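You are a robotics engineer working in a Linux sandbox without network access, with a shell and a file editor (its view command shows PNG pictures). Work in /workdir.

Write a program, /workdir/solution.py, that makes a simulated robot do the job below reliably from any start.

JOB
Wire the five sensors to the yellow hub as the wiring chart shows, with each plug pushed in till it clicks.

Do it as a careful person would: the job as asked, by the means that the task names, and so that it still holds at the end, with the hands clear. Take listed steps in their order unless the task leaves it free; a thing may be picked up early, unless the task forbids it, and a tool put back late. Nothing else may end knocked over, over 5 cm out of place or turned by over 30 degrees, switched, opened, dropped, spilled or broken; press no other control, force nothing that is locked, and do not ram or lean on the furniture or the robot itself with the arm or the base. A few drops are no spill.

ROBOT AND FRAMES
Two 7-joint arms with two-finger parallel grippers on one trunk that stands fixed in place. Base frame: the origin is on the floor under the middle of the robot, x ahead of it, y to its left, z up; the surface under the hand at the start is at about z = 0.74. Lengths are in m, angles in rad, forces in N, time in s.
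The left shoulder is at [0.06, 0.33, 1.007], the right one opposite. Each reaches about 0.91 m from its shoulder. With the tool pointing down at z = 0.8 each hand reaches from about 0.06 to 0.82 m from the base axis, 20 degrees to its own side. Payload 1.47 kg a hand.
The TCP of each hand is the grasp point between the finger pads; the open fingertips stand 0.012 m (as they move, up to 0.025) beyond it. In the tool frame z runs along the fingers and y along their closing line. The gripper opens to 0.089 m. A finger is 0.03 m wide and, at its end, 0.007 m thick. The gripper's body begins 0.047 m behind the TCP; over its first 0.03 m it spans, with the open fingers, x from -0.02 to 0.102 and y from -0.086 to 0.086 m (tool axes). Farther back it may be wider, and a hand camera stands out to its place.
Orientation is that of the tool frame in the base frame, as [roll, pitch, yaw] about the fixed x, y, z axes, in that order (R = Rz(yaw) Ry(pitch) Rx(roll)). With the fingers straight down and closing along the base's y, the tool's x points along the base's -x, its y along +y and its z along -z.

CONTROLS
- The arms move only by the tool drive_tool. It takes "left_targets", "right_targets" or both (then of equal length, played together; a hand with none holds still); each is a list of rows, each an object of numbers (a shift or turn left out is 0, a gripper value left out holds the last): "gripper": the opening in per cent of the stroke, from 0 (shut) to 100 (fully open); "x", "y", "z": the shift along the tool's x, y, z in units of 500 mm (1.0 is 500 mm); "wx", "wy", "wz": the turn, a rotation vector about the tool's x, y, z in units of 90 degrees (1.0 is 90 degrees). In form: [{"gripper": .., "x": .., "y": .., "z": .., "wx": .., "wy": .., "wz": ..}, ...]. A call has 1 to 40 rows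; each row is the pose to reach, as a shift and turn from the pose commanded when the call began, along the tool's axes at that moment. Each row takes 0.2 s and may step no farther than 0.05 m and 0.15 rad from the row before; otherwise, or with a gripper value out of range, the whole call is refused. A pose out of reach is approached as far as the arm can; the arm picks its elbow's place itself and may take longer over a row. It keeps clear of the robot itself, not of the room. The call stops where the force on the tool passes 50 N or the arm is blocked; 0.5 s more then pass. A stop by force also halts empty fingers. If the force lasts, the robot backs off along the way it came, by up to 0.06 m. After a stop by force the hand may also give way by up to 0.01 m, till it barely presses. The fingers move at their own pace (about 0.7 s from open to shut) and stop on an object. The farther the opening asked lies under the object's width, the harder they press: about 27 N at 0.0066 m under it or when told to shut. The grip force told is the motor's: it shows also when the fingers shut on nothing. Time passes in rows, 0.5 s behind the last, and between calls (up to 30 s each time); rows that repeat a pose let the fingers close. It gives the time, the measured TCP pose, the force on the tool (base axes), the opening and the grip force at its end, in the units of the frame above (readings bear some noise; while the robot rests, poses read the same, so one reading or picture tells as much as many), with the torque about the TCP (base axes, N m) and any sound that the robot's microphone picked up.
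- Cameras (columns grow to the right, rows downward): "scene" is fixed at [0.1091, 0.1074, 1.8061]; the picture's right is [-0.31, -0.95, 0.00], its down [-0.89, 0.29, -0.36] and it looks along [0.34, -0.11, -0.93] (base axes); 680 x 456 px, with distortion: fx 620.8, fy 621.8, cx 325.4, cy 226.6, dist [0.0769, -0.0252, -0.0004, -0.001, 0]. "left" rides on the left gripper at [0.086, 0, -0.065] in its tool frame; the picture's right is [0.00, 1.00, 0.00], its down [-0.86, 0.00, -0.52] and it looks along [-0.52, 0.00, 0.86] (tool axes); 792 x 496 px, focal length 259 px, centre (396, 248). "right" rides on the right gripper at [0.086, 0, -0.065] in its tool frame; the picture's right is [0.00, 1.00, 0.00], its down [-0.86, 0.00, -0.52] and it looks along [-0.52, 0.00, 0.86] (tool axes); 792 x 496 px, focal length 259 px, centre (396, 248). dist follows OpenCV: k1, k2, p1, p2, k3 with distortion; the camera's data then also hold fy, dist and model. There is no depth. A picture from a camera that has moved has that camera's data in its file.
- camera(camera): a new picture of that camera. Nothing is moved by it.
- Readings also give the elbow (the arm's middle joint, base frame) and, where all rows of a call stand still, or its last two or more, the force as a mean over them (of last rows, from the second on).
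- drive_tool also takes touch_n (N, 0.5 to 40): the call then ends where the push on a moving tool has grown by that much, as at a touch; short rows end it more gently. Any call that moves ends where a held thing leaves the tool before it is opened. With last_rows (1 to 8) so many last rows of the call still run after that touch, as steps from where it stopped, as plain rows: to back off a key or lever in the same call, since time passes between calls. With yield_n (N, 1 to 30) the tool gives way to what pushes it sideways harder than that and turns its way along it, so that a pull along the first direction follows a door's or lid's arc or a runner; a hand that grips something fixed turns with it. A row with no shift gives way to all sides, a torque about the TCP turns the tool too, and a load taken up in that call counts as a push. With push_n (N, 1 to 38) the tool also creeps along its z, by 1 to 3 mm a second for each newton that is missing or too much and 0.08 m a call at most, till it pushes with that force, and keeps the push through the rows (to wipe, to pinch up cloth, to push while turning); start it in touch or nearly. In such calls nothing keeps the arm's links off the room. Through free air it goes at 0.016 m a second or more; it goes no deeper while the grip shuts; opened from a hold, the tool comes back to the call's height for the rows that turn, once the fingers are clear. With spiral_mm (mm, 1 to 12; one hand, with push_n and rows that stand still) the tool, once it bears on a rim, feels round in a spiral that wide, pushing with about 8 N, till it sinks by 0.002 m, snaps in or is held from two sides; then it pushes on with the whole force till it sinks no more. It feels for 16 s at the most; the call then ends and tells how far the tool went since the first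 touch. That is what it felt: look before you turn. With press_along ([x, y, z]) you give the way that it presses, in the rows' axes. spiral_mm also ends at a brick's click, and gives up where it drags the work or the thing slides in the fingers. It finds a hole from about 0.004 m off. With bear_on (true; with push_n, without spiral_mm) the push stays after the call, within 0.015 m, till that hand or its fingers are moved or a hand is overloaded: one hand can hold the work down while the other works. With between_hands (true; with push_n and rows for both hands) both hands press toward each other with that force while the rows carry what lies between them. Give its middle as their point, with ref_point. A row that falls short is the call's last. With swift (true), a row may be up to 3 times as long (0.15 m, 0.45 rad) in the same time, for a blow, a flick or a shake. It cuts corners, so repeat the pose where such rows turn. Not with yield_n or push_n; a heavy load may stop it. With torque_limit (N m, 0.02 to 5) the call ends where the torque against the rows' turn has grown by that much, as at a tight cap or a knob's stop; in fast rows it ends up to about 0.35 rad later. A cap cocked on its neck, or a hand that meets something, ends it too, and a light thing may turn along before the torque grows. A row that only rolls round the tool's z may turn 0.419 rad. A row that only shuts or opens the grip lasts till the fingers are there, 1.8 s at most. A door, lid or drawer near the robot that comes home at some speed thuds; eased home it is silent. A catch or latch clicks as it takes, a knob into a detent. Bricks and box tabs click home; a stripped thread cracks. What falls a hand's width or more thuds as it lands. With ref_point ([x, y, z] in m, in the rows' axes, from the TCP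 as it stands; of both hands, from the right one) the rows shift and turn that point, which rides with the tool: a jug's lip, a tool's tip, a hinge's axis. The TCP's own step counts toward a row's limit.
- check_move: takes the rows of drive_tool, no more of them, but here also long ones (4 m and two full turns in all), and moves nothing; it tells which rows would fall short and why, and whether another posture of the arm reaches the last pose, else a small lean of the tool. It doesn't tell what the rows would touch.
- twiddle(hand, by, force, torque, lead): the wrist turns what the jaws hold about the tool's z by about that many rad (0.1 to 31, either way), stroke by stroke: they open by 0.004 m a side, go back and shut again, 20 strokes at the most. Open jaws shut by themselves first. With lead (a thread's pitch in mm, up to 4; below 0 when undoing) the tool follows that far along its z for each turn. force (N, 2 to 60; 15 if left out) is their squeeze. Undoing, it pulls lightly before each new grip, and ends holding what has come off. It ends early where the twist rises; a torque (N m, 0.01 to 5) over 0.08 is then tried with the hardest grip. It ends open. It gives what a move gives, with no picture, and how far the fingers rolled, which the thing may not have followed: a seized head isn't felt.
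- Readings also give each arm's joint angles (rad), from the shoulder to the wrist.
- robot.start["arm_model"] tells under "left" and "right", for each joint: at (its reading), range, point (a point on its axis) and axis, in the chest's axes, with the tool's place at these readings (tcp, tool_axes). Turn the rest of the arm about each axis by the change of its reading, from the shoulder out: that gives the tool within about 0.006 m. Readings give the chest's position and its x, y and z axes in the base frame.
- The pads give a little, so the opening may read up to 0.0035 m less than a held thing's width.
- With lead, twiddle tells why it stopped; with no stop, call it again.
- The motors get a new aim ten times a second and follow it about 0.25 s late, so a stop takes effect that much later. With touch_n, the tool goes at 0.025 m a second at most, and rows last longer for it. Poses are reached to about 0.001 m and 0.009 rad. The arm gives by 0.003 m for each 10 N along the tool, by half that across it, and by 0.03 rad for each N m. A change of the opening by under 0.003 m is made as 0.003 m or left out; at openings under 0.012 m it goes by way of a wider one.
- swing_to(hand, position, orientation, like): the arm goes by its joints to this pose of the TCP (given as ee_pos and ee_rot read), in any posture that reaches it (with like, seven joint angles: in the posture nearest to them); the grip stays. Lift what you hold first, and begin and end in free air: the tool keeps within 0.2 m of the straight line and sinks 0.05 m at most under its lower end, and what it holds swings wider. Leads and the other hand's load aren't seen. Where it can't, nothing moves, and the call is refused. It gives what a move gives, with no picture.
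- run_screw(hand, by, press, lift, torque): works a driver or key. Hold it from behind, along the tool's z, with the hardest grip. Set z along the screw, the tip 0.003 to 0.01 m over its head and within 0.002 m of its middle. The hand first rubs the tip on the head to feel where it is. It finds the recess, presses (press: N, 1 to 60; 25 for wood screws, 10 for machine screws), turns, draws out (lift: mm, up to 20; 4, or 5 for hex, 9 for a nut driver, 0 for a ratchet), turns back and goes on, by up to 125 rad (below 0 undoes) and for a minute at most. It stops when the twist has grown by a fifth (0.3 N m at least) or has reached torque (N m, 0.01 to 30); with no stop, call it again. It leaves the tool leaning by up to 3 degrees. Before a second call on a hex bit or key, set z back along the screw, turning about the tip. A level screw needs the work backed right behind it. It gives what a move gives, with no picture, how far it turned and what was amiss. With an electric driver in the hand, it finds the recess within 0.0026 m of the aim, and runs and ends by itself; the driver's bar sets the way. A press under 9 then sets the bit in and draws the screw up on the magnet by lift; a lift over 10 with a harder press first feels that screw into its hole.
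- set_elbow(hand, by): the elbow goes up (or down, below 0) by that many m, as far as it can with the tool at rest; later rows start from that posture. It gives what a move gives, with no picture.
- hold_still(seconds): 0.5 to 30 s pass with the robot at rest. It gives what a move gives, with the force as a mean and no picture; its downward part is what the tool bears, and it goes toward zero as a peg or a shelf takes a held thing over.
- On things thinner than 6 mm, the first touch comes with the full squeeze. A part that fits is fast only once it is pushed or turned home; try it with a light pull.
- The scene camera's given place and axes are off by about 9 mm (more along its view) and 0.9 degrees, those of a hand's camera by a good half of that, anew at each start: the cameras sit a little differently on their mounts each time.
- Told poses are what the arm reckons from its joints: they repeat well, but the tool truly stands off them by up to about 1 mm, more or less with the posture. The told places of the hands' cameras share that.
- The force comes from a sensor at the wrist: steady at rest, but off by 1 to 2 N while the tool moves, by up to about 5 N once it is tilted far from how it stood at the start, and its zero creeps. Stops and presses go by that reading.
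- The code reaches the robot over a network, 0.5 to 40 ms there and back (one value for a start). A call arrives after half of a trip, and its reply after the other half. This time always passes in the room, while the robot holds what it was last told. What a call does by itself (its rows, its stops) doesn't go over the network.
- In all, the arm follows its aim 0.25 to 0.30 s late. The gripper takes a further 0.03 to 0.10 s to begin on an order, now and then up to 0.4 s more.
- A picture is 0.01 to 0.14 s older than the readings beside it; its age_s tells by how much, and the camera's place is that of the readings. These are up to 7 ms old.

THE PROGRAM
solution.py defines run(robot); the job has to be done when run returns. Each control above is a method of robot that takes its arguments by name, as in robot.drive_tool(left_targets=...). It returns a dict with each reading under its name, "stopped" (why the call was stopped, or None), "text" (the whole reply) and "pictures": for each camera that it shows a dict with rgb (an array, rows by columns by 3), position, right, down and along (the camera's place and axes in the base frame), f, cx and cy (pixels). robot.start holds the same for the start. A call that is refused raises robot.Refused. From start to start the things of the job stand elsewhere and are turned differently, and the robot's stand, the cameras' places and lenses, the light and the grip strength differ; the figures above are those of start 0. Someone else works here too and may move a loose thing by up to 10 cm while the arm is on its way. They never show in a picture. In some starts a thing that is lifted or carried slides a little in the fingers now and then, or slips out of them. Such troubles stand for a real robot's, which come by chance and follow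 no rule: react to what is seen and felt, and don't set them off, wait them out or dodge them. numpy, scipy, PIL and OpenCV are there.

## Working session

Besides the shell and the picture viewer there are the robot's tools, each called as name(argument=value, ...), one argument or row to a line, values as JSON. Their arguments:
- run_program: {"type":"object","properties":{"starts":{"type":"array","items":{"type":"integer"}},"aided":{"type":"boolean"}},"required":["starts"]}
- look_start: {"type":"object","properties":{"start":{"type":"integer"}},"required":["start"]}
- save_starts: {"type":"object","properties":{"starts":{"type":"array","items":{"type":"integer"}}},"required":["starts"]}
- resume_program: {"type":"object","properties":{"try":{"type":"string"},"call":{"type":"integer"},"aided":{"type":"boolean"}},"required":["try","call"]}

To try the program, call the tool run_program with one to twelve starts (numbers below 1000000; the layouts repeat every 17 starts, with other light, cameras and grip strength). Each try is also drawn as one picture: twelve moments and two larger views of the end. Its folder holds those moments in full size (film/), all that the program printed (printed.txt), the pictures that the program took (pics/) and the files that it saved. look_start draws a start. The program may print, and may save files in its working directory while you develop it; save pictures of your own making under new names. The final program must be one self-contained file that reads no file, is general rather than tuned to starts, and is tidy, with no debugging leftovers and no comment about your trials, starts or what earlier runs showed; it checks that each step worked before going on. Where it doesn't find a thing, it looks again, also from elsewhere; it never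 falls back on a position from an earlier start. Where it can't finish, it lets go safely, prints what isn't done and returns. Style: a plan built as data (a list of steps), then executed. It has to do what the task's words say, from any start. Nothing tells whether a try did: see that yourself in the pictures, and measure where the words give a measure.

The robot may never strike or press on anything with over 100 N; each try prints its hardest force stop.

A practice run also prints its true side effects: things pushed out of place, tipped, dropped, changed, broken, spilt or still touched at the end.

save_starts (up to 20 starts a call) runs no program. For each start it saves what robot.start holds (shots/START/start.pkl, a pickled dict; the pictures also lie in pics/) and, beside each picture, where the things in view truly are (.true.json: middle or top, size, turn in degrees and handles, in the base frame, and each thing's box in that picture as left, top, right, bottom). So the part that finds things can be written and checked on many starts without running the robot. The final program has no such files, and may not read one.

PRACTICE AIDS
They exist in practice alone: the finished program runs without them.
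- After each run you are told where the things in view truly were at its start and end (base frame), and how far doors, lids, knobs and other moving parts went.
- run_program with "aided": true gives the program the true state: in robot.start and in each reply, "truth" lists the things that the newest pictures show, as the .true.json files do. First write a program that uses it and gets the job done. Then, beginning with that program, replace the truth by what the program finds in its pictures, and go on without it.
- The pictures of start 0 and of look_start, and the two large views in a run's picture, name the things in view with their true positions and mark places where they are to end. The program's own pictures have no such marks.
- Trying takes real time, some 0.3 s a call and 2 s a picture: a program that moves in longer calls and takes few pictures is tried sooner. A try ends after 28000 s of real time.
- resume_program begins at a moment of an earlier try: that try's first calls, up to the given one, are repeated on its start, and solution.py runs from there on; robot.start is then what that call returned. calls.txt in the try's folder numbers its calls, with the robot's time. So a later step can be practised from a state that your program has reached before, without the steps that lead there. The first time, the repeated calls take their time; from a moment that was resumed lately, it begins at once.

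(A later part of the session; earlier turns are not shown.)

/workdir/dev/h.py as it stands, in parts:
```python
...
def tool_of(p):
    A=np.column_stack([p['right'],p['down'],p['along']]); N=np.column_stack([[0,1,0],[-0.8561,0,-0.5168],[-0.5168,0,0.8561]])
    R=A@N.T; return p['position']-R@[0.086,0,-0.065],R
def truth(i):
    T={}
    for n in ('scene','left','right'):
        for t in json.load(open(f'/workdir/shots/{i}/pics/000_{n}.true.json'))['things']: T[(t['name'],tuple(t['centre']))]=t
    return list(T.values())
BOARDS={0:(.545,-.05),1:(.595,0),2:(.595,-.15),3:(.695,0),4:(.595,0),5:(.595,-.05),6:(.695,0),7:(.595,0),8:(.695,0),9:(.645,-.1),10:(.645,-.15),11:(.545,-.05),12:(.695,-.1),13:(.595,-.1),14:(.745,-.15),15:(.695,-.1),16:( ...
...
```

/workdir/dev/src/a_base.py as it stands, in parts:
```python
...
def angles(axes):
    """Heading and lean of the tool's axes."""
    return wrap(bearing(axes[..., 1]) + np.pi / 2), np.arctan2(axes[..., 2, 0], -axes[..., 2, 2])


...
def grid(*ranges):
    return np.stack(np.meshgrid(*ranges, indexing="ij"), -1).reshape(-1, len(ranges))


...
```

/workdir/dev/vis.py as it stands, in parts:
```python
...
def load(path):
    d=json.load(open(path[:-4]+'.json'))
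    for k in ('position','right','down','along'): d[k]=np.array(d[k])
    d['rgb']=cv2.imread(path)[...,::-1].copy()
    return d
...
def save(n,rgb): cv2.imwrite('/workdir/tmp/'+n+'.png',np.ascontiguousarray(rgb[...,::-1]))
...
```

```bash
cd /workdir; cat dev/src/d1_view.py dev/src/d2_board.py dev/src/d4_plugs.py dev/src/e_plan.py
```

```text
# ---------------------------------------------------------------- pictures

FREE_ROWS = 278  # the fingers never show above this row of a hand camera's picture


class View:
    """A hand camera's picture with the pose it was taken from; mount corrects how the camera sits."""

    def __init__(self, picture, tool=None, mount=np.zeros(6), neutral=np.zeros(2)):
        self.rgb = np.asarray(picture["rgb"], np.float32)
        self.told_place = np.array(picture["position"], float)
        self.told_axes = np.column_stack([picture[name] for name in ("right", "down", "along")])
        self.focal, self.centre = picture["f"], np.array([picture["cx"], picture["cy"]], float)
        self.tool, self.neutral = tool, neutral
        self.remount(mount)

    def remount(self, mount):
        self.place, self.axes = self.told_place + self.told_axes @ mount[:3], self.told_axes @ turn(mount[3:])
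        return self

    def project(self, points):
        local = (points - self.place) @ self.axes
        return self.centre + self.focal * local[..., :2] / np.maximum(local[..., 2:], 1e-4)

    def rays(self, pixels):
        """Directions through pixels, scaled to unit depth."""
        flat = (np.asarray(pixels, float) - self.centre) / self.focal
        return flat @ self.axes[:, :2].T + self.axes[:, 2]

    def on_level(self, pixels, z):
        rays = self.rays(pixels)
        return self.place + rays * (z - self.place[2]) / np.minimum(rays[..., 2:], -1e-3)

    def shows(self, points, rows=FREE_ROWS):
        pixels = self.project(points)
        return ((pixels > 2) & (pixels < [self.rgb.shape[1] - 3, rows])).all(-1)

    def sample(self, image, points):
        return map_coordinates(image, np.moveaxis(self.project(points)[..., ::-1], -1, 0), order=1)

    def patch(self, image, middle, first, second, halves, step):
        """A rectified piece of a plane, and its points."""
        a, b = (np.arange(-round(half / step), round(half / step) + 1) * step for half in halves)
        points = middle + a[:, None, None] * first + b[:, None] * second
        return self.sample(image, points), points

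    @cached_property
    def red(self):
        return np.ascontiguousarray(self.rgb[..., 0])

    @cached_property
    def logs(self):
        return np.log(cv2.GaussianBlur(self.rgb, (0, 0), 0.6) + 10)

    @cached_property
    def light(self):
        return self.logs.mean(2)

    @cached_property
    def chroma(self):
        """Red and blue against green, as complex numbers: the angle is the hue, the size the vividness."""
        cast = self.logs[..., ::2] - self.logs[..., 1:2] - self.neutral.astype(np.float32)
        return cast[..., 0] + 1j * cast[..., 1]

    def coloured(self, hue):
        """From 0 to 1: how surely each pixel has this hue."""
        turned = self.chroma * np.complex64(np.exp(-1j * hue))
        return np.clip((turned.real - 0.2) / 0.3, 0, 1) * np.clip((0.42 - np.abs(np.angle(turned))) / 0.2, 0, 1)


def table_cast(view):
    """The chroma halfway between the table's and plain grey, from a view in which the table prevails."""
    logs = view.logs[view.light > np.percentile(view.light, 60)]
    return np.median(logs[:, ::2] - logs[:, 1:2], axis=0) + [-0.03, 0.07]


def edge(profile, step, around, reach, blur):
    """The offset from a profile's middle of its steepest rise within reach of around, or None."""
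    slope = gaussian_filter1d(profile, blur / step, order=1)
    offsets = (np.arange(len(slope)) - (len(slope) - 1) / 2) * step
    inside = np.flatnonzero(np.abs(offsets - around) < reach)
    k = inside[slope[inside].argmax()]
    if k in (inside[0], inside[-1]) or slope[k] <= 0:
        return None
    return offsets[k] + 0.5 * step * (slope[k - 1] - slope[k + 1]) / (slope[k - 1] - 2 * slope[k] + slope[k + 1])


# ---------------------------------------------------------------- finding the board

YELLOW = np.radians(-84)


def rough_board(views):
    """The board's pose from the yellow bar of its hub, or None."""
    step = 0.004
    xs, ys = np.arange(0.25, 1.0, step), np.arange(-0.6, 0.6, step)
    points = grid(xs, ys, [HUB[4] - 0.003]).reshape(len(xs), len(ys), 3)
    yellow = np.max([view.sample(view.coloured(YELLOW), points) for view in views], axis=0)
    u, v = np.mgrid[-50:51, -50:51] * step
    best = 0.3, None
    for yaw in np.radians(np.arange(-50, 51, 2)):
        a, b = np.abs(u * np.cos(yaw) + v * np.sin(yaw)), np.abs(v * np.cos(yaw) - u * np.sin(yaw))
        bar, around = (a < 0.028) & (b < 0.135), (a < 0.06) & (b < 0.17) & ((a > 0.036) | (b > 0.143))
        fit = cv2.filter2D(yellow, -1, (bar / bar.sum() - around / around.sum()).astype(np.float32))
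        i, j = np.unravel_index(fit.argmax(), fit.shape)
        if fit[i, j] > best[0]:
            best = fit[i, j], Board(xs[i] + 0.012 * np.cos(yaw), ys[j] + 0.012 * np.sin(yaw), yaw)
    return best[1]


def label_shifts(view, board, slack):
    """Where each dark label shows, as a shift from its expected place; NaN for those not found."""
    step, (ahead, left, _) = 0.001, turn(board.yaw * UP).T
    fits = []
    for middle, halves in zip(board.world(LABELS), LABEL_HALVES):
        n, m = (round(half / step) for half in halves)
        image, points = view.patch(view.red, middle, ahead, left, ((n + 36) * step, (m + 36) * step), step)
        image = cv2.morphologyEx(np.log(image + 15), cv2.MORPH_OPEN, np.ones((5, 5)))
        u, v = np.mgrid[-n - 4:n + 5, -m - 4:m + 5]
        out = np.maximum(np.abs(u) - n, np.abs(v) - m)
        contrasts = []
        for side in (u >= n - 3, -u >= n - 3, v >= m - 3, -v >= m - 3):
            outer = side & (out > 0) & (out < 4) & ((np.abs(u) <= n) | (np.abs(v) <= m))
            inner = side & (out < 0) & (out > -3)
            kernel = (outer / outer.sum() - inner / inner.sum()).astype(np.float32)
            contrasts.append(cv2.matchTemplate(image, kernel, cv2.TM_CCORR))
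        whole = cv2.erode(view.shows(points).astype(np.uint8), np.ones(u.shape, np.uint8))[n + 4:-n - 4, m + 4:-m - 4]
        fits.append(np.maximum(np.mean(contrasts, 0) + np.min(contrasts, 0), 0) * whole)
    votes = sum(cv2.GaussianBlur(cv2.dilate(np.minimum(fit, 1.5), np.ones((slack, slack))), (0, 0), 2) for fit in fits)
    cells = np.moveaxis(np.indices(votes.shape), 0, -1)
    near = np.linalg.norm(cells - cells.reshape(-1, 2)[votes.argmax()], axis=2) <= slack
    shifts = np.full((len(fits), 3), np.nan)
    for shift, fit in zip(shifts, fits):
        if (fit * near).max() > 0.4:
            shift[:] = (cells.reshape(-1, 2)[(fit * near).argmax()] - 32) * step @ np.array([ahead, left])
    return shifts


def label_pixels(view, board, slack):
    """The pixel of each label's middle, from its four edges; NaN for those not found."""
    step, reach, (ahead, left, _) = 0.00025, 0.003, turn(board.yaw * UP).T
    pixels, rim = np.full((len(LABELS), 2), np.nan), 28
    for pixel, middle, halves in zip(pixels, board.world(LABELS) + label_shifts(view, board, slack), LABEL_HALVES):
        if np.isnan(middle[0]):
            continue
        image, points = view.patch(view.red, middle, ahead, left, np.add(halves, 0.005), step)
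        profiles = np.percentile(image[:, rim:-rim], 15, axis=1), np.percentile(image[rim:-rim], 30, axis=0)
        sides = [edge(sign * profile, step, sign * half, reach, 0.0005)
                 for profile, half in zip(profiles, halves) for sign in (-1, 1)]
        if None in sides or not view.shows(points[16:-16, 16:-16]).all():
            continue
        sides = np.reshape(sides, (2, 2))
        if (np.abs(sides[:, 1] - sides[:, 0] - np.multiply(2, halves)) < [0.003, 0.005]).all():
            pixel[:] = view.project(middle + sides.mean(1) @ np.array([ahead, left]))
    return pixels


FINGER_CORNERS = np.array([(FINGER_HALF, -0.0517, 0.0101), (FINGER_HALF, 0.0517, 0.0101)])  # of the open hand


def finger_pixels(views):
    """The pixels of the open fingers' outer corners, from the brightest that the views show around them."""
    view, brightest = views[0], np.max([view.red for view in views], axis=0)
    place, axes = view.tool
    pixels, step = np.full((2, 2), np.nan), 0.0001
    for pixel, corner in zip(pixels, FINGER_CORNERS):
        middle, onward, outward = place + axes @ corner, axes[:, 2], axes[:, 1] * np.sign(corner[1])
        image, _ = view.patch(brightest, middle, onward, outward, (0.01, 0.01), step)
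        end = edge(image[:, 50:80].mean(1), step, 0, 0.005, 0.0004)
        if end is not None:
            row = round(100 + end / step)
            side = edge(image[row - 40:row - 15].mean(0), step, 0, 0.003, 0.0004)
            if side is not None:
                pixel[:] = view.project(middle + end * onward + side * outward)
    return pixels


def calibrate(views, board):
    """The board's pose and each hand camera's mount from lists of views, one list a hand; None if in doubt."""
    shots = [(hand, view) for hand, own in enumerate(views) for view in own]
    x = np.r_[board.x, board.y, board.yaw, np.zeros(12 + 3 * len(shots))]

    def mounted(x):
        return [view.remount(x[3 + 6 * hand:9 + 6 * hand]) for hand, view in shots]

    def misses(x):
        marks = Board(*x[:3]).world(LABELS)
        parts = [view.project(marks + slip) - seen for view, slip, seen in zip(mounted(x), x[15:].reshape(-1, 3), labels)]
        parts += [(own[0].project(own[0].tool[0] + FINGER_CORNERS @ own[0].tool[1].T) - seen) / 2
                  for own, seen in zip(views, fingers)]
        priors = x[3:15] / np.tile([0.005, 0.005, 0.01, 0.01, 0.01, 0.01], 2), x[15:] / 0.0005
        return np.concatenate([np.nan_to_num(np.vstack(parts).ravel()) / 0.2, *priors])

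    fingers = np.full((2, 2, 2), np.nan)
    for slack in (13, 9, 7):
        labels = np.array([label_pixels(view, Board(*x[:3]), slack) for view in mounted(x)])
        if slack < 9:
            fingers = [finger_pixels(own) for own in views]
        x = least_squares(misses, x, loss="soft_l1", x_scale=0.001).x
    agree = (np.abs(misses(x)[:labels.size]).reshape(labels.shape) < 4).all(2) & np.isfinite(labels[..., 0])
    hands = np.array([hand for hand, _ in shots])
    if min(agree[hands == hand].sum() for hand in (0, 1)) < 12:
        return None
    return Board(*x[:3]), x[3:15].reshape(2, 6)


# ---------------------------------------------------------------- finding plugs

def plug_pattern():
    """Sample points of a plug: distance from the tip, offset sideways and toward the eye, and weights."""
    body, tail = np.arange(24.5, 40, 2.5), [49, 52, 55]
    groups = [(grid(body, [-6, -3, 0, 3, 6], [7.5]), 0.30, 0), (grid([24.5], [-4, 0, 4], [7.5]), 0.15, 0),
              (grid(tail, [-1, 1], [3]), 0.15, 0), (grid([44], [-3.5, 3.5], [5.5]), 0.05, 0),
              (grid([21.3], [-4, 0, 4], [7.5]), -0.15, 0), (grid([13, 16, 19], [-5, 0, 5], [7.5]), -0.15, 0),
              (grid(body, [-9.5, 9.5], [7.5]), -0.25, 0), (grid(tail, [-5.5, 5.5], [3]), -0.15, 0),
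              (grid([2, 5, 8], [-2.5, 2.5], [4.5]), -0.1, 0.15), (grid([2, 5], [-8, 8], [4.5]), 0, -0.1)]
    s, side, radius = np.vstack([points for points, _, _ in groups]).T / 1000
    weights = np.vstack([np.tile([colour, dark], (len(points), 1)) / len(points) for points, colour, dark in groups])
    return s, side, np.sqrt(np.maximum(radius ** 2 - side ** 2, 0)), weights.T / 0.8


PATTERN = plug_pattern()


def posed(params):
    """Plugs from rows of the body's x, y, z, heading and rise."""
    way = level(params[..., 3]) * np.cos(params[..., 4:]) + UP * np.sin(params[..., 4:])
    return Plug(params[..., :3] + 0.033 * way, way)


def plug_score(views, hue):
    """A function that rates rows of plug parameters by how well the views bear them out, up to about 1."""
    s, side, toward, weights = PATTERN
    masks = [(cv2.GaussianBlur(view.coloured(hue), (0, 0), 0.8),
              np.clip((np.percentile(view.light[::4, ::4], 75) - view.light - 0.2) / 0.5, 0, 1)) for view in views]

    def score(params):
        plugs, total = posed(params), 0
        for view, images in zip(views, masks):
            across = unit(np.cross(plugs.way, view.place - params[:, :3]))[:, None]
            way = plugs.way[:, None]
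            points = plugs.tip[:, None] - s[:, None] * way + side[:, None] * across + toward[:, None] * np.cross(across, way)
            total = total + sum(view.sample(image, points) @ weight for image, weight in zip(images, weights))
        return total / len(views)
    return score


def blobs(view, hue):
    """Pixels in the middle of patches of this hue that are about as thick as a plug's body on the table."""
    mask = cv2.morphologyEx((view.coloured(hue) > 0.4).astype(np.uint8), cv2.MORPH_CLOSE, np.ones((3, 3)))
    thickness = cv2.GaussianBlur(cv2.distanceTransform(mask, cv2.DIST_L2, 5), (0, 0), 1)
    pixels = np.argwhere((thickness > 2.2) & (thickness == cv2.dilate(thickness, np.ones((9, 9)))))[:, ::-1]
    depth = (view.on_level(pixels, TABLE + PLUG_RADIUS) - view.place) @ view.axes[:, 2]
    radius = thickness[pixels[:, 1], pixels[:, 0]] * depth / view.focal
    return pixels[(radius > 0.0045) & (radius < 0.0125) & (depth < 0.6)]


def distinct(plugs):
    kept = []
    for plug in sorted(plugs, key=lambda plug: -plug.match):
        if all(np.linalg.norm(plug.at(0.033) - other.at(0.033)) > 0.0125 for other in kept):
            kept.append(plug)
    return kept


def lying_plugs(view, hue, board):
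    """The plugs of this hue that lie flat on the table, the surest first."""
    score, plugs = plug_score([view], hue), []
    for middle in view.on_level(blobs(view, hue), TABLE + PLUG_RADIUS):
        if board.gap(middle) > 0:
            trials = np.array([[*(middle + ahead * level(heading)), heading, 0]
                               for heading in HEADINGS for ahead in (-0.004, 0, 0.004)])
            scores = score(trials)
            if scores.max() > 0.35:
                params, match = climb(score, trials[scores.argmax()], [0.0012, 0.0012, 0, 0.08, 0], 3)
                plug = posed(params)
                seen = view.sample(view.chroma, plug.at(np.array([0.028, 0.033, 0.038])) + 0.005 * UP)
                plugs.append(Plug(plug.tip, plug.way, np.angle(seen.mean()), match))
    return distinct([plug for plug in plugs if plug.match > 0.55])


def all_lying_plugs(view, board):
    hues = {round(plug.hue, 1) for hue in np.radians(np.arange(0, 360, 15)) for plug in lying_plugs(view, hue, board)}
    return distinct([plug for hue in hues for plug in lying_plugs(view, hue, board)])


# ---------------------------------------------------------------- choosing grasps

SLANT = np.radians(60)
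GRASP_OPENING = 0.032
RELEASE_OPENING = 0.026
HOVER = 0.045


def slanted_pose(plug):
    """The grasp from behind that lets the plug go into an upright socket: a finger corner by the table."""
    axes = frame(bearing(plug.way), SLANT)
    corner = plug.at(0.032) - 0.0065 * UP
    return corner - apply(axes, np.array([-FINGER_HALF, 0, FINGER_END])), axes


def upright_pose(plug, flipped):
    """The grasp from straight above, with the camera at the plug's tip or, flipped, at its cable."""
    return plug.at(0.028) + (FINGER_END - 0.0055) * UP, frame(bearing(plug.way) + np.pi * flipped, 0.0)


def in_tool(plug, place, axes):
    return Plug((plug.tip - place) @ axes, plug.way @ axes, plug.hue)


def seat_pose(held, tip, heading):
    """The pose that stands a held plug upright with its tip at the given place."""
    axes = frame(heading, np.arctan2(held.way[2], held.way[0]) - np.pi / 2)
    return tip - apply(axes, held.tip), axes


FLAT_PLUG = Plug(np.zeros(3), level(0.0))
USUAL_HOLD = in_tool(FLAT_PLUG, *slanted_pose(FLAT_PLUG))


def crowding(gaps, least, ample):
    """A cost that grows as gaps shrink below ample, and is infinite below least."""
    return np.where(gaps < least, np.inf, np.clip((ample - gaps) / (ample - least), 0, None) ** 2)


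@dataclass
class Choices:
    """Postures with their costs, and which of the poses asked for each one reaches."""
    index: np.ndarray
    q: np.ndarray
    cost: np.ndarray

    def __len__(self):
        return len(self.cost)


def choices(arm, places, axes, costs, balls):
    usable = np.flatnonzero(np.isfinite(costs))
    if not len(usable):
        return Choices(usable, np.zeros((0, 7)), np.zeros(0))
    index, q, strain = arm.chain.postures(places[usable], axes[usable])
    cost = costs[usable[index]] + strain + crowding(arm_clearance(arm.chain, q, balls), 0.005, 0.04)
    keep = cost < 4
    return Choices(usable[index[keep]], q[keep], cost[keep])


HEADINGS = np.radians(np.arange(0.0, 360.0, 10.0))


def seatings(arm, socket, held, balls):
    """Postures over a socket from which the held plug can be pushed home."""
    places, axes = seat_pose(held, socket - SEATED_DEPTH * UP, HEADINGS)
    costs = 2 * crowding(clearance(places, axes, RELEASE_OPENING, balls), 0.002, 0.015)
    return choices(arm, places + 0.03 * UP, axes, costs, balls)


def effort(a, b):
    """The cost of going from each of the postures a to each of the postures b."""
    return 0.25 * np.abs(a[:, None, 6] - b[:, 6]) + 0.1 * np.abs(a[:, None, :6] - b[:, :6]).sum(2)


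def slanted_grasps(arm, plugs, seats, balls):
    """Slanted grasps of any of the plugs; their costs include the best seating that may follow."""
    places, axes = slanted_pose(plugs)
    costs = crowding(clearance(places, axes, GRASP_OPENING, balls), 0.003, 0.012)
    found = choices(arm, places, axes, costs if len(seats) else costs + np.inf, balls)
    if len(found):
        found.cost += (effort(found.q, seats.q) + seats.cost).min(1)
    return found
```

```bash
cd /workdir; cat dev/src/f_steps.py dev/src/z_head.py dev/src/z_exp.py dev/src/z_ins.py dev/h.py dev/vis.py dev/ds.py
```

```text
# ---------------------------------------------------------------- the work

class Cell:
    """The robot with what it knows of the things."""

    def __init__(self, robot):
        self.robot = robot
        self.readings = dict(robot.start)
        self.arms = [Arm(robot, side, self.readings) for side in ("left", "right")]
        self.board = None
        self.chart = np.zeros((0, 4))
        self.leads = []

    def obstacles(self, but=None):
        plugs = [plug for lead in self.leads for plug in lead.loose if plug is not but]
        plugs += [Plug(self.board.socket(s) - SEATED_DEPTH * UP, -UP) for lead in self.leads for s in lead.sockets]
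        return np.vstack([self.board.balls(), self.chart] + [plug.balls() for plug in plugs])

    def rest_posture(self, arm):
        place = np.array([[0.36, 0.42 * arm.sign, 1.08]])
        return arm.chain.solve(place, frame([0.0], 0.0), arm.chain.REST)[0][0]

    def travel(self, arm, q):
        """Swing the empty hand to a posture, by a way that stays high."""
        other = self.arms[arm is self.arms[0]]
        if other.place[1] * other.sign < 0.38 or other.place[2] < 1.0:
            self.park(other)
        self.swing_high(arm, q)

    def park(self, arm):
        self.swing_high(arm, self.rest_posture(arm))

    def swing_high(self, arm, q):
        (place,), (axes,), _, _ = arm.chain.forward(q)
        height = 0.96
        if arm.place[2] < height - 0.01:
            arm.drive((arm.place + (height - arm.place[2]) * UP, arm.axes))
        above, strain = arm.chain.solve((place + max(0, height - place[2]) * UP)[None], axes[None], q)
        arm.swing(above[0])
        if place[2] < height:
            arm.go((place, axes))

    def carry(self, arm, held, q, goal, height):
        """Bring the held plug to a pose, its tip no lower than height on the way, turning as the joints allow."""
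        (heading, lean), (last_heading, last_lean) = angles(arm.axes), angles(goal[1])
        yaw = arm.chain.yaw_between(arm.joints, q)
        yaw += wrap(last_heading - heading - yaw)
        start, end = arm.place + arm.axes @ held.middle, goal[0] + goal[1] @ held.middle
        poses = []
        for t in np.linspace(0, 1, int(max(abs(yaw) / 0.5, np.linalg.norm(end - start) / 0.1)) + 3):
            axes = frame(heading + yaw * t, lean + (last_lean - lean) * t)
            place = start + (end - start) * t - axes @ held.middle
            place[2] = max(place[2], height - (axes @ held.tip)[2])
            poses.append((place, axes))
        arm.go(*poses, goal, step=0.03)

    def stages(self, lead, plug):
        """Places and ways on the table beside the board where the plug might be laid, with their costs."""
        x, y, heading = grid(spread(-0.17, 0.0, 0.045), np.outer([1, -1], spread(0.23, 0.39, 0.04)).ravel(), HEADINGS[::2]).T
        middle, way = self.board.world(np.column_stack([x, y, np.full(len(x), TABLE + PLUG_RADIUS)])), level(heading)
        cost = 4 * np.linalg.norm(middle - plug.middle, axis=1) + 0.6 * np.abs(wrap(heading - bearing(plug.way)))
        others = np.vstack([p.balls() for other in self.leads for p in other.loose if p is not plug] + [np.zeros((1, 4))])
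        cost += crowding(np.linalg.norm(middle[:, None] - others[:, :3], axis=2).min(1), 0.04, 0.06)
        for socket in lead.sockets:
            cost += crowding(0.32 - np.linalg.norm((middle - 0.08 * way - self.board.socket(socket))[:, :2], axis=1), 0, 0.1)
        keep = cost < 4
        return Plug((middle + 0.028 * way)[keep], way[keep]), cost[keep]

    def best_grasp(self, plug, socket):
        balls, best = self.obstacles(but=plug), (np.inf, None, None)
        for arm in self.arms:
            seats = seatings(arm, self.board.socket(socket), USUAL_HOLD, balls)
            found = slanted_grasps(arm, Plug(plug.tip[None], plug.way[None]), seats, balls)
            if len(found) and found.cost.min() < best[0]:
                best = found.cost.min(), arm, found.q[found.cost.argmin()]
        return best

    def best_shift(self, lead, plug, socket):
        balls, best = self.obstacles(but=plug), (np.inf,)
        stages, stage_cost = self.stages(lead, plug)
        for taker in self.arms:
            seats = seatings(taker, self.board.socket(socket), USUAL_HOLD, balls)
            takes = slanted_grasps(taker, stages, seats, balls)
            takes.cost += stage_cost[takes.index]
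            for k in np.argsort(takes.cost)[:12]:
                stage = Plug(stages.tip[takes.index[k]], stages.way[takes.index[k]])
                for arm, flipped in [(arm, flipped) for arm in self.arms for flipped in (False, True)]:
                    cost = takes.cost[k] + 0.5 * flipped + 1.0 * (arm is not taker)
                    if cost > best[0]:
                        continue
                    places, axes = map(np.array, zip(upright_pose(plug, flipped), upright_pose(stage, flipped)))
                    found = choices(arm, places, axes, crowding(clearance(places, axes, GRASP_OPENING, balls), 0.001, 0.006), balls)
                    for a in np.flatnonzero(found.index == 0):
                        for b in np.flatnonzero(found.index == 1):
                            total = cost + found.cost[a] + found.cost[b] + effort(found.q[[a]], found.q[[b]])[0, 0]
                            if total < best[0]:
                                best = total, arm, flipped, found.q[a], found.q[b], stage
        return best

    def shift(self, lead, plug, arm, flipped, q_from, q_to, stage):
        place, axes = upright_pose(plug, flipped)
        self.travel(arm, arm.chain.solve((place + 0.1 * UP)[None], axes[None], q_from)[0][0])
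        self.look(arm, 'above')
        arm.go((place + 0.02 * UP, axes), opening=GRASP_OPENING)
        arm.go((place, axes), step=0.006)
        arm.grip(0)
        held = in_tool(plug, arm.place, arm.axes)
        place, axes = upright_pose(stage, flipped)
        self.carry(arm, held, q_to, (place + 0.02 * UP, axes), TABLE + 0.035)
        arm.go((place, axes), step=0.006)
        self.note('set down', lead)
        arm.grip(GRASP_OPENING)
        self.note('opened', lead)
        arm.shift(0.08 * UP)
        self.note('lifted', lead)
        self.look(arm, 'left it')

    def take(self, lead, plug, arm, q):
        place, axes = slanted_pose(plug)
        back = place - 0.05 * axes[:, 2] + 0.04 * UP
        self.travel(arm, arm.chain.solve(back[None], axes[None], q)[0][0])
        self.look(arm, 'behind')
        arm.go((place + 0.018 * UP, axes), opening=GRASP_OPENING)
        arm.go((place, axes), step=0.006)
        arm.grip(0)
        self.note('gripped', lead)
        if not arm.holds_plug:
            raise Trouble('no plug in hand')
        return self.held(arm, lead)

    def insert(self, lead, plug, arm, held, socket):
        top = self.board.socket(socket)
        seats = seatings(arm, top, held, self.obstacles(but=plug))
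        k = (effort(arm.joints[None], seats.q)[0] + seats.cost).argmin()
        heading = HEADINGS[seats.index[k]]
        self.carry(arm, held, seats.q[k], seat_pose(held, top + HOVER * UP, heading), 0.85 if lead.sockets else 0.81)
        self.look(arm, 'hover')
        held = self.held(arm, lead)
        arm.go(seat_pose(held, top + 0.012 * UP, heading), step=0.015)
        arm.go(seat_pose(held, top + 0.002 * UP, heading), step=0.005)
        self.note('over', lead)
        reply = arm.send([{}] * 5, push_n=20, spiral_mm=5, press_along=(-UP @ arm.axes).tolist(), ref_point=held.tip.tolist())
        self.note('pushed ' + str(reply.get('heard')), lead)
        arm.grip(RELEASE_OPENING)
        arm.shift(0.02 * UP - 0.05 * arm.axes[:, 2], step=0.02)
        self.look(arm, 'seated')
        if 'snap' not in str(reply.get('heard')):
            raise Trouble('no click')
        lead.sockets.append(socket)

    def plug_in(self, lead, socket):
        for attempt in range(5):
            self.find(lead)
            options = [(self.best_grasp(plug, socket), plug) for plug in lead.loose]
            (cost, arm, q), plug = min(options, key=lambda o: o[0][0])
            self.note(f'direct cost {cost:.2f}', lead)
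            if cost < 4:
                held = self.take(lead, plug, arm, q)
                return self.insert(lead, plug, arm, held, socket)
            plug = min(lead.loose, key=lambda p: self.board.gap(p.middle))
            cost, *how = self.best_shift(lead, plug, socket)
            self.note(f'shift cost {cost:.2f} {how[1:2]} {how[-1:]}', lead)
            if not how:
                raise Trouble('no way to shift')
            self.shift(lead, plug, *how)
        raise Trouble('too many shifts')


import time, pickle, traceback
np.set_printoptions(linewidth=220,suppress=True,precision=3)
_log=open('log.txt','w')
def log(*a): _log.write(' '.join(map(str,a))+'\n'); _log.flush()
def projd(c,P):
    q=np.asarray(P,float)-c['position']; z=q@c['along']; z=np.where(z>0.01,z,np.nan)
    x,y=(q@c['right'])/z,(q@c['down'])/z
    return np.stack([c['cx']+c['f']*x,c['cy']+c.get('fy',c['f'])*y],-1)
BOARDS={0:(.545,-.05),1:(.595,0),2:(.595,-.15),3:(.695,0),4:(.595,0),5:(.595,-.05),6:(.695,0),7:(.595,0),8:(.695,0),9:(.645,-.1),10:(.645,-.15),11:(.545,-.05),12:(.695,-.1),13:(.595,-.1),14:(.745,-.15),15:(.695,-.1),16:(.595,-.1)}
KEY={0:(.39,.16),1:(.47,.23),2:(.40,.09),3:(.63,.28),4:(.55,.21),5:(.42,.19),6:(.51,.23),7:(.46,.25),8:(.64,.24),9:(.58,.12),10:(.47,.09),11:(.38,.17),12:(.48,.11),13:(.53,.12),14:(.59,.07),15:(.50,.14),16:(.44,.15)}
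def true_plug(t):
    y=np.radians(t['yaw']-90); k=np.radians(t['tilt']); way=np.array([np.cos(y)*np.sin(k),np.sin(y)*np.sin(k),-np.cos(k)])
    return Plug(np.array(t['centre'])+0.0235*way,way,t['name'].split()[0])
class Exp(Cell):
    n=0
    def truth(s,col): return [t for t in s.readings['truth'] if t['name']==col+' plug']
    def note(s,tag,lead):
        log(f"t={s.readings['clock']} wall={time.time()-s.t0:.0f}",tag,lead.colour,[(t['centre'],round((t['yaw']-90)%360),t['tilt']) for t in s.truth(lead.colour)])
    def look(s,arm,tag):
        rep=s.robot.camera(camera=arm.side); s.n+=1
        if 'truth' in rep: s.readings['truth']=rep['truth']
        log('  pic',s.n,tag,arm.side,'q',np.round(arm.joints,2),'F',arm.read('force'))
        pickle.dump((tag,arm.side,{k:v for k,v in rep['pictures'][arm.side].items() if k!='rgb'},{k:v for k,v in s.readings.items() if k not in('pictures','text','arm_model')}),open(f'snap{s.n:03d}.pkl','wb'))
    def find(s,lead):
        for l in s.leads:
            T=s.truth(l.colour)
            P=[true_plug(t) for t in T if not(t['tilt']<15 and t['centre'][2]>0.78)]
            if len(P)==2-len(l.sockets): l.loose=P
            elif l is lead: log('truth incomplete',T)
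    def held(s,arm,lead):
        P=min((true_plug(t) for t in s.truth(lead.colour)),key=lambda p:np.linalg.norm(p.middle-arm.place))
        h=in_tool(P,arm.place,arm.axes); log('   held',h.tip*1e3,h.way,'usual',USUAL_HOLD.tip*1e3)
        return USUAL_HOLD
import time, pickle, traceback
np.set_printoptions(linewidth=220,suppress=True,precision=3)
_log=open('log.txt','w')
def log(*a): _log.write(' '.join(map(str,a))+'\n'); _log.flush()
def projd(c,P):
    q=np.asarray(P,float)-c['position']; z=q@c['along']; z=np.where(z>0.01,z,np.nan)
    x,y=(q@c['right'])/z,(q@c['down'])/z
    return np.stack([c['cx']+c['f']*x,c['cy']+c.get('fy',c['f'])*y],-1)
BOARDS={0:(.545,-.05),1:(.595,0),2:(.595,-.15),3:(.695,0),4:(.595,0),5:(.595,-.05),6:(.695,0),7:(.595,0),8:(.695,0),9:(.645,-.1),10:(.645,-.15),11:(.545,-.05),12:(.695,-.1),13:(.595,-.1),14:(.745,-.1),15:(.695,-.1),16:(.595,-.1)}
KEY={0:(.39,.16),1:(.47,.23),2:(.40,.09),3:(.63,.28),4:(.55,.21),5:(.42,.19),6:(.51,.23),7:(.46,.25),8:(.64,.24),9:(.58,.12),10:(.47,.09),11:(.38,.17),12:(.48,.11),13:(.53,.12),14:(.59,.07),15:(.50,.14),16:(.44,.15)}
def true_plug(t):
    y=np.radians(t['yaw']-90); k=np.radians(t['tilt']); way=np.array([np.cos(y)*np.sin(k),np.sin(y)*np.sin(k),-np.cos(k)])
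    return Plug(np.array(t['centre'])+0.0235*way,way,t['name'].split()[0])
class Exp(Cell):
    n=0
    def truth(s,col): return [t for t in s.readings['truth'] if t['name']==col+' plug']
    def note(s,tag,lead):
        log(f"t={s.readings['clock']} wall={time.time()-s.t0:.0f}",tag,lead.colour,[(t['centre'],round((t['yaw']-90)%360),t['tilt']) for t in s.truth(lead.colour)])
    def look(s,arm,tag):
        rep=s.robot.camera(camera=arm.side); s.n+=1
        if 'truth' in rep: s.readings['truth']=rep['truth']
        log('  pic',s.n,tag,arm.side,'q',np.round(arm.joints,2),'F',arm.read('force'))
        pickle.dump((tag,arm.side,{k:v for k,v in rep['pictures'][arm.side].items() if k!='rgb'},{k:v for k,v in s.readings.items() if k not in('pictures','text','arm_model')}),open(f'snap{s.n:03d}.pkl','wb'))
    def find(s,lead):
        for l in s.leads:
            T=s.truth(l.colour)
            P=[true_plug(t) for t in T if not(t['tilt']<15 and t['centre'][2]>0.78)]
            if len(P)==2-len(l.sockets): l.loose=P
            elif l is lead: log('truth incomplete',T)
    def held(s,arm,lead):
        P=min((true_plug(t) for t in s.truth(lead.colour)),key=lambda p:np.linalg.norm(p.middle-arm.place))
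        h=in_tool(P,arm.place,arm.axes); log('   held',h.tip*1e3,h.way,'usual',USUAL_HOLD.tip*1e3)
        return USUAL_HOLD
def run(robot):
    c=Exp(robot); c.t0=time.time()
    for a in c.arms: c.park(a); c.look(a,'park')
    G=[t['centre'][:2] for t in c.truth('green')]
    k=min(KEY,key=lambda k:min(np.linalg.norm(np.array(g)-KEY[k]) for g in G))
    c.board=Board(BOARDS[k][0]-0.0005,BOARDS[k][1],0.0); log('layout',k)
    c.chart=np.column_stack([c.board.world(grid([0.13,0.2],spread(-0.25,0.25,0.03),spread(0.75,0.9,0.03))),np.zeros(252)])
    c.leads=[Lead(n,[]) for n in('green','orange','yellow','purple','blue')]
    g,o,y,p,b=c.leads
    for lead,ss in ((g,(6,3)),(o,(5,1)),(p,(9,2)),(y,(0,7)),(b,(4,8))):
        for s in ss:
            try: c.plug_in(lead,s)
            except Trouble as e:
                log('TROUBLE',e)
                for a in c.arms: a.grip(0.03); c.park(a)
                break
        for a in c.arms: c.park(a)
        robot.camera(camera='scene')
def run(robot):
    c=Exp(robot); c.t0=time.time()
    for a in c.arms: c.park(a); c.look(a,'park')
    G=[t['centre'][:2] for t in c.truth('green')]
    k=min(KEY,key=lambda k:min(np.linalg.norm(np.array(g)-KEY[k]) for g in G))
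    c.board=Board(BOARDS[k][0]-0.0008,BOARDS[k][1],0.0); log('layout',k)
    c.leads=[Lead(n,[]) for n in('green','orange','yellow','purple','blue')]
    g,o,y,p,b=c.leads
    lead,socket,mode={0:(p,9,'A'),13:(g,6,'A'),2:(g,0,'Y'),10:(g,6,'Y'),12:(g,1,'A'),15:(g,5,'P'),6:(g,6,'D'),7:(y,0,'D')}[k]
    c.find(lead)
    (cost,arm,q),plug=min([(c.best_grasp(plug,socket),plug) for plug in lead.loose],key=lambda o:o[0][0])
    held=c.take(lead,plug,arm,q)
    top=c.board.socket(socket)
    seats=seatings(arm,top,held,c.obstacles(but=plug)); j=(effort(arm.joints[None],seats.q)[0]+seats.cost).argmin(); heading=HEADINGS[seats.index[j]]
    c.carry(arm,held,seats.q[j],seat_pose(held,top+0.02*UP,heading),0.81)
    B=np.column_stack([level(heading),np.cross(UP,level(heading)),UP]); log('mode',mode,'heading',np.degrees(heading),'socket',top)
    def T(): return min(c.truth(lead.colour),key=lambda t:np.linalg.norm(np.array(t['centre'])-arm.place))
    def tip(): return arm.place+arm.axes@held.tip
    def probe(tag):
        t=T(); e=(tip()-top)@B*1e3; m=(np.array(t['centre'])-0.0235*UP-top)@B*1e3
        log(f"  {tag:8s} tip {np.round(e,1)} true {np.round(m,0)} tilt {t['tilt']} lean {np.degrees(angles(arm.axes)[1]):.1f} F {np.round((arm.read('force')-zero)@B,1)} M {np.round((arm.read('wrist_torque')-zt)@B,2)} gf {arm.read('gripper_force')} {arm.sounds[-1]} {c.readings['stopped'] or ''}")
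        return 'snap' in arm.sounds[-1]
    for off in ((0,0),(1,0),(-1,0),(0,1),(0,0)):
        aim=top+B@np.r_[off,0]*1e-3
        place,axes=seat_pose(held,aim+0.003*UP,heading)
        arm.go((place,axes),step=0.01); arm.go((place,axes))
        zero,zt=arm.read('force'),arm.read('wrist_torque'); log('offset',off,'t',c.readings['clock']); probe('over')
        arm.shift(-0.012*UP,step=0.002,touch_n=3); done=probe('touch')
        if mode=='A':
            drift=np.zeros(3)
            for F in (7,12,16,20,24):
                f=arm.read('force')-zero; dz=max(0.0005,(F-f[2])*0.00045)
                d=(aim-tip())*[1,1,0]-drift*dz
                before=tip(); arm.shift(d-dz*UP); done=probe(f'F{F}')
                drift=((tip()-before-d)*[1,1,0]/dz+drift)/2 if F>7 else (tip()-before-d)*[1,1,0]/dz
                if done: break
        if mode=='Y':
            arm.shift(-0.012*UP,step=0.001,yield_n=1.5); done=probe('yield')
        if mode=='P':
            arm.send([{}]*10,push_n=21,press_along=(-UP@arm.axes).tolist()); done=probe('push')
        if mode=='D':
            arm.shift(-0.002*UP); probe('more')
            arm.grip(0.022); probe('open')
            corner=np.array([FINGER_HALF,0,FINGER_END]); back=top+(0.047-0.007+0.004)*UP
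            arm.go((back-axes@corner,axes),step=0.01); probe('up')
            arm.grip(0.007); probe('narrow'); log('   width',arm.read('width')); c.look(arm,'narrow')
            arm.shift(-0.008*UP,step=0.002,touch_n=4); probe('touch')
            for F in (10,16,22,28):
                f=arm.read('force')-zero; dz=max(0.0005,(F-f[2])*0.00045)
                arm.shift((top-arm.place-arm.axes@corner)*[1,1,0]-dz*UP); done=probe(f'F{F}')
                if done: break
            arm.shift(0.006*UP); arm.grip(0.024)
            arm.go(seat_pose(held,top-0.012*UP,heading),step=0.01); arm.grip(0); probe('regrip')
        log('  RESULT',done)
        for i in range(6):
            arm.shift((top-tip())*[1,1,0]+(0.012 if i==0 else 0.004)*UP)
            if 'pop' in arm.sounds[-1] or tip()[2]>top[2]: break
        arm.shift(0.01*UP); probe('out')
        m=np.array(T()['centre'])-0.0235*UP
        held=Plug(held.tip+((m-tip())[2]*UP)@arm.axes,held.way)
        if T()['tilt']>12: break
import pickle,json,time,os,glob,sys
for _f in sorted(glob.glob('/workdir/dev/src/[a-g]*_*.py')): exec(compile(open(_f).read(),_f,'exec'))
np.set_printoptions(linewidth=220,suppress=True,precision=3)
import vis
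def tool_of(p):
    A=np.column_stack([p['right'],p['down'],p['along']]); N=np.column_stack([[0,1,0],[-0.8561,0,-0.5168],[-0.5168,0,0.8561]])
    R=A@N.T; return p['position']-R@[0.086,0,-0.065],R
def truth(i):
    T={}
    for n in ('scene','left','right'):
        for t in json.load(open(f'/workdir/shots/{i}/pics/000_{n}.true.json'))['things']: T[(t['name'],tuple(t['centre']))]=t
    return list(T.values())
BOARDS={0:(.545,-.05),1:(.595,0),2:(.595,-.15),3:(.695,0),4:(.595,0),5:(.595,-.05),6:(.695,0),7:(.595,0),8:(.695,0),9:(.645,-.1),10:(.645,-.15),11:(.545,-.05),12:(.695,-.1),13:(.595,-.1),14:(.745,-.15),15:(.695,-.1),16:(.595,-.1)}
from ds import snaps
CAL=pickle.load(open('/workdir/dev/cal2.pkl','rb')) if os.path.exists('/workdir/dev/cal2.pkl') else None
HUES=dict(yellow=-83,orange=-48,green=-145,purple=66.6,blue=126)
def views(run):
    i=int(run.split('start')[1]); b,mount,cast=CAL[i]
    for tag,side,c,r in snaps(run):
        h=side=='right'; tool=np.array(r[side+'_ee_pos']),Rotation.from_euler('xyz',r[side+'_ee_rot']).as_matrix()
        yield tag,View(c,tool,mount[int(h)],cast[h]),Board(*b),r
import numpy as np, cv2, json, pickle, glob
def load(path):
    d=json.load(open(path[:-4]+'.json'))
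    for k in ('position','right','down','along'): d[k]=np.array(d[k])
    d['rgb']=cv2.imread(path)[...,::-1].copy()
    return d
def proj(c,P):
    q=np.asarray(P,float)-c['position']
    z=q@c['along']
    return np.stack([c['cx']+c['f']*(q@c['right'])/z,c['cy']+c['f']*(q@c['down'])/z],-1)
def ray(c,uv):
    uv=np.asarray(uv,float)
    return c['along']+((uv[...,0]-c['cx'])/c['f'])[...,None]*c['right']+((uv[...,1]-c['cy'])/c['f'])[...,None]*c['down']
def onz(c,uv,z):
    d=ray(c,uv); return c['position']+d*((z-c['position'][2])/d[...,2])[...,None]
def tri(obs):
    A=np.zeros((3,3));b=np.zeros(3)
    for c,uv in obs:
        d=ray(c,uv);d/=np.linalg.norm(d);M=np.eye(3)-np.outer(d,d);A+=M;b+=M@c['position']
    P=np.linalg.solve(A,b)
    return P,[np.round(proj(c,P)-uv,1) for c,uv in obs]
def plane(c,o,ex,ey,w,h,s):
    u,v=np.meshgrid((np.arange(int(w/s))+.5)*s-w/2,(np.arange(int(h/s))+.5)*s-h/2)
    P=np.array(o)+u[...,None]*np.array(ex)+v[...,None]*np.array(ey)
    uv=proj(c,P).astype(np.float32)
    return cv2.remap(c['rgb'],uv[...,0],uv[...,1],cv2.INTER_CUBIC)
def save(n,rgb): cv2.imwrite('/workdir/tmp/'+n+'.png',np.ascontiguousarray(rgb[...,::-1]))
def grid(ims,n):
    ims=list(ims); h=max(i.shape[0] for i in ims); w=max(i.shape[1] for i in ims)
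    ims=[np.pad(i,((0,h-i.shape[0]),(0,w-i.shape[1]),(0,0))) for i in ims]
    while len(ims)%n: ims.append(np.zeros_like(ims[0]))
    return np.vstack([np.hstack(ims[k:k+n]) for k in range(0,len(ims),n)])
from vis import *
def snaps(run):
    """pairs of (tag, side, picture, readings) of a run folder"""
    S=sorted(glob.glob(run+'/snap*.pkl')); F=sorted(f for f in glob.glob(run+'/pics/*.png') if 'scene' not in f and '/000_' not in f)
    for s,f in zip(S,F):
        tag,side,c,r=pickle.load(open(s,'rb')); p=load(f)
        assert np.allclose(p['position'],c['position'],atol=1e-3)
        yield tag,side,dict(c,rgb=p['rgb']),r
```

View /workdir/start0/pics/000_scene.png

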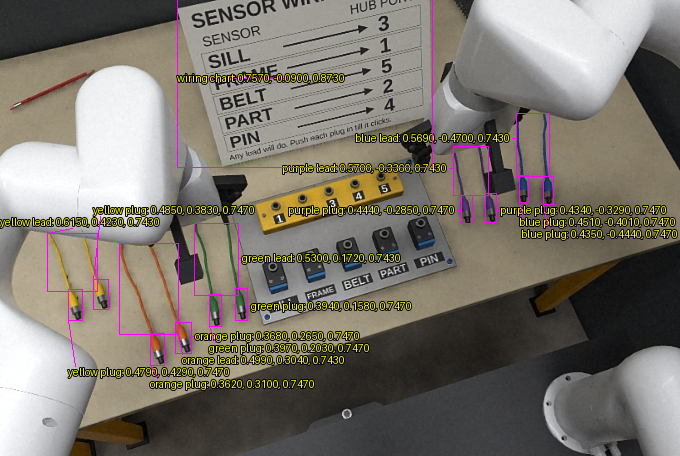

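```bash
cd /workdir/dev; cat t_v1.py t_v5.py t_dry.py; cat > t_p.py <<'E'
from h import *
r=sorted(glob.glob('/workdir/runs/00[89]_start0'))[0]
for f in sorted(glob.glob(r+'/pics/*.png')):
    if 'scene' in f: continue
    p=vis.load(f); pl,ax=tool_of(p)
    print(f[-14:],pl-[.545,-.05,0],np.degrees(angles(ax)),'cam',p['position']-[.545,-.05,0])
for i in range(17):
    T=truth(i); c=[t for t in T if 'chart' in t['name']]
    print(i,BOARDS[i],[(t['centre'],t['size'],t['yaw']) for t in c], sorted({t['name'] for t in T if 'plug' not in t['name'] and 'lead' not in t['name']}))
E
python3 t_p.py
```

```text
from h import *
R={int(p.split('start')[1]):p for p in glob.glob('../runs/00[89]_start*')}
for i,p in sorted(R.items()):
    f=sorted(glob.glob(p+'/pics/*.png')); P=[vis.load(x) for x in f]; t=time.time()
    cast=[table_cast(View(P[k])) for k in (0,1)]
    V=[View(c,tool_of(c),neutral=cast['right' in n]) for c,n in zip(P,f)]
    b0=rough_board(V[:2]); b=rough_board([V[7],V[11]])
    r=calibrate([[V[6],V[7],V[8]],[V[10],V[11],V[12]]],b)
    if r is None: print(i,'FAIL',b0,b); continue
    board,mount=r; t1=time.time()-t
    print(i,'rough',np.round((np.array([b0.x,b0.y])-BOARDS[i])*1e3),'cal',np.round((np.array([board.x,board.y])-BOARDS[i])*1e3,1),round(board.yaw*1e3,1),np.round(mount.ravel()*1e3).astype(int),end=' ')
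    t=time.time(); found=[]
    for h in (0,1): found+=[q for q in all_lying_plugs(V[3+h].remount(mount[h]),board) if (board.local(q.tip)[1]>0)==(h==0)]
    T=[x for x in truth(i) if 'plug' in x['name']]; e=[]
    for q in found:
        x=min(T,key=lambda x:np.linalg.norm(x['centre']-q.at(0.0235))); d=np.linalg.norm(x['centre']-q.at(0.0235))
        e.append((d*1e3,abs(np.degrees(wrap(bearing(q.way)-np.radians(x['yaw']-90)))),q.match))
    e=np.array(e); print(len(found),'err max',np.round(e.max(0)[:2],1),'match',np.round(np.sort(e[:,2])[:3],2),f'{t1:.1f}s {time.time()-t:.1f}s')
from h import *
ims=[]
for run in sorted(glob.glob('../runs/010_*')):
    for tag,v,board,r in views(run):
        if tag!='hover': continue
        tip=v.tool[0]+v.tool[1]@USUAL_HOLD.tip; k=np.linalg.norm(board.world(SOCKETS)-tip,axis=1).argmin()
        hd=angles(v.tool[1])[0]; u=level(hd); w=np.cross(UP,u)
        px=label_pixels(v,board,5); L=board.world(LABELS); ok=np.isfinite(px[:,0])
        d=np.array([v.on_level(p,l[2])-l for p,l in zip(px[ok],L[ok])]).reshape(-1,3)
        print(k,round(np.degrees(hd)),np.flatnonzero(ok),np.round(d@u*1e3,1),np.round(d@w*1e3,1))
        im=np.stack([v.patch(v.rgb[...,c],board.socket(k),u,w,(0.012,0.012),0.0001)[0] for c in range(3)],-1)
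        im=np.ascontiguousarray(np.clip((im/255)**0.7*255,0,255).astype(np.uint8)); cv2.drawMarker(im,(120,120),(255,0,0),markerSize=10); ims.append(im)
vis.save('a',vis.grid(ims,6))
import pickle,json,time,os
os.chdir('/workdir/tmp')
exec(open('/workdir/solution.py').read())
class R: pass
for i in range(17):
    r=R(); r.start=pickle.load(open(f'../shots/{i}/start.pkl','rb'))
    T={}
    for n in ('scene','left','right'):
        for t in json.load(open(f'../shots/{i}/pics/000_{n}.true.json'))['things']: T[(t['name'],tuple(t['centre']))]=t
    r.start['truth']=list(T.values())
    c=Exp(r); c.board=Board(*BOARDS[i],0.)
    c.chart=np.column_stack([c.board.world(grid([0.13,0.2],spread(-0.25,0.25,0.03),spread(0.75,0.9,0.03))),np.zeros(252)])
    c.leads=[Lead(n,[]) for n in('green','orange','yellow','purple','blue')]; c.find(None)
    out=[]; t=time.time()
    for l,s in zip(c.leads,(6,5,0,9,4)):
        d=min(c.best_grasp(p,s)[0] for p in l.loose)
        if d<4: out.append(f'D{d:.1f}')
        else:
            p=min(l.loose,key=lambda p:c.board.gap(p.middle)); b=c.best_shift(l,p,s)
            out.append(f'S{b[0]:.1f}'+(f'({b[1].side[0]}{int(b[2])} {np.degrees(bearing(b[5].way))%360:.0f} {np.linalg.norm(b[5].middle-p.middle):.2f})' if len(b)>1 else ''))
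        l.loose=[]
    print(i,*out,f'{time.time()-t:.1f}s')
s/000_left.png [-0.118  0.229  1.079] [-179.96    0.  ] cam [-0.204  0.229  1.144]
/000_right.png [-0.121 -0.134  1.078] [-179.971   -0.105] cam [-0.207 -0.134  1.143]
s/002_left.png [-0.163  0.382  1.04 ] [-179.817    9.883] cam [-0.237  0.382  1.119]
/004_right.png [-0.163 -0.378  1.04 ] [179.759   9.937] cam [-0.237 -0.378  1.119]
s/007_left.png [-0.093  0.043  1.   ] [-170.119  -19.881] cam [-0.195  0.026  1.032]
s/009_left.png [-0.072  0.042  0.93 ] [-170.003    0.026] cam [-0.157  0.028  0.996]
s/012_left.png [-0.074  0.091  0.949] [-100.073    4.707] cam [-0.088  0.012  1.021]
s/014_left.png [-0.103  0.051  0.87 ] [-150.007  -14.911] cam [-0.189  0.001  0.91 ]
/018_right.png [-0.094 -0.037  1.002] [170.148 -19.787] cam [-0.196 -0.02   1.034]
/020_right.png [-0.072 -0.038  0.93 ] [169.822  -0.324] cam [-0.157 -0.023  0.995]
/022_right.png [-0.073 -0.088  0.951] [100.032   5.045] cam [-0.086 -0.009  1.023]
/025_right.png [-0.103 -0.047  0.869] [150.251 -15.357] cam [-0.19   0.003  0.909]
0 (0.545, -0.05) [([0.757, -0.09, 0.873], [0.42, 0.193, 0.265], -92.0)] ['wiring chart']
1 (0.595, 0) [] []
2 (0.595, -0.15) [([0.835, -0.219, 0.873], [0.42, 0.193, 0.265], -74.0)] ['wiring chart']
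3 (0.695, 0) [] []
4 (0.595, 0) [] []
5 (0.595, -0.05) [] []
6 (0.695, 0) [] []
7 (0.595, 0) [] []
8 (0.695, 0) [] []
9 (0.645, -0.1) [] []
10 (0.645, -0.15) [([0.878, -0.073, 0.873], [0.42, 0.193, 0.265], -73.0)] ['wiring chart']
11 (0.545, -0.05) [] []
12 (0.695, -0.1) [] []
13 (0.595, -0.1) [] []
14 (0.745, -0.15) [] []
15 (0.695, -0.1) [] []
16 (0.595, -0.1) [([0.781, -0.064, 0.873], [0.42, 0.193, 0.265], -98.0)] ['wiring chart']
```

```bash
cd /workdir/dev; cat > t_p.py <<'E'
from h import *
R={int(p.split('start')[1]):p for p in glob.glob('../runs/00[89]_start*')}
ims=[vis.load(R[i]+'/pics/007_left.png')['rgb'][:330] for i in (0,3,10,14)]
vis.save('a',vis.grid(ims,2))
E
python3 t_p.py; grep -h -o "wiring chart[^]]*][^]]*]" ../runs/00[89]_start*/*.txt | head -5; ls ../runs/008_start0
```

```text
Traceback (most recent call last):
  File "/workdir/dev/t_p.py", line 3, in <module>
    ims=[vis.load(R[i]+'/pics/007_left.png')['rgb'][:330] for i in (0,3,10,14)]
         ~~~~~~~~^^^^^^^^^^^^^^^^^^^^^^^^^^^
  File "/workdir/dev/vis.py", line 3, in load
    d=json.load(open(path[:-4]+'.json'))
                ~~~~^^^^^^^^^^^^^^^^^^^
FileNotFoundError: [Errno 2] No such file or directory: '../runs/009_start3/pics/007_left.json'
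ls: cannot access '../runs/008_start0': No such file or directory
```

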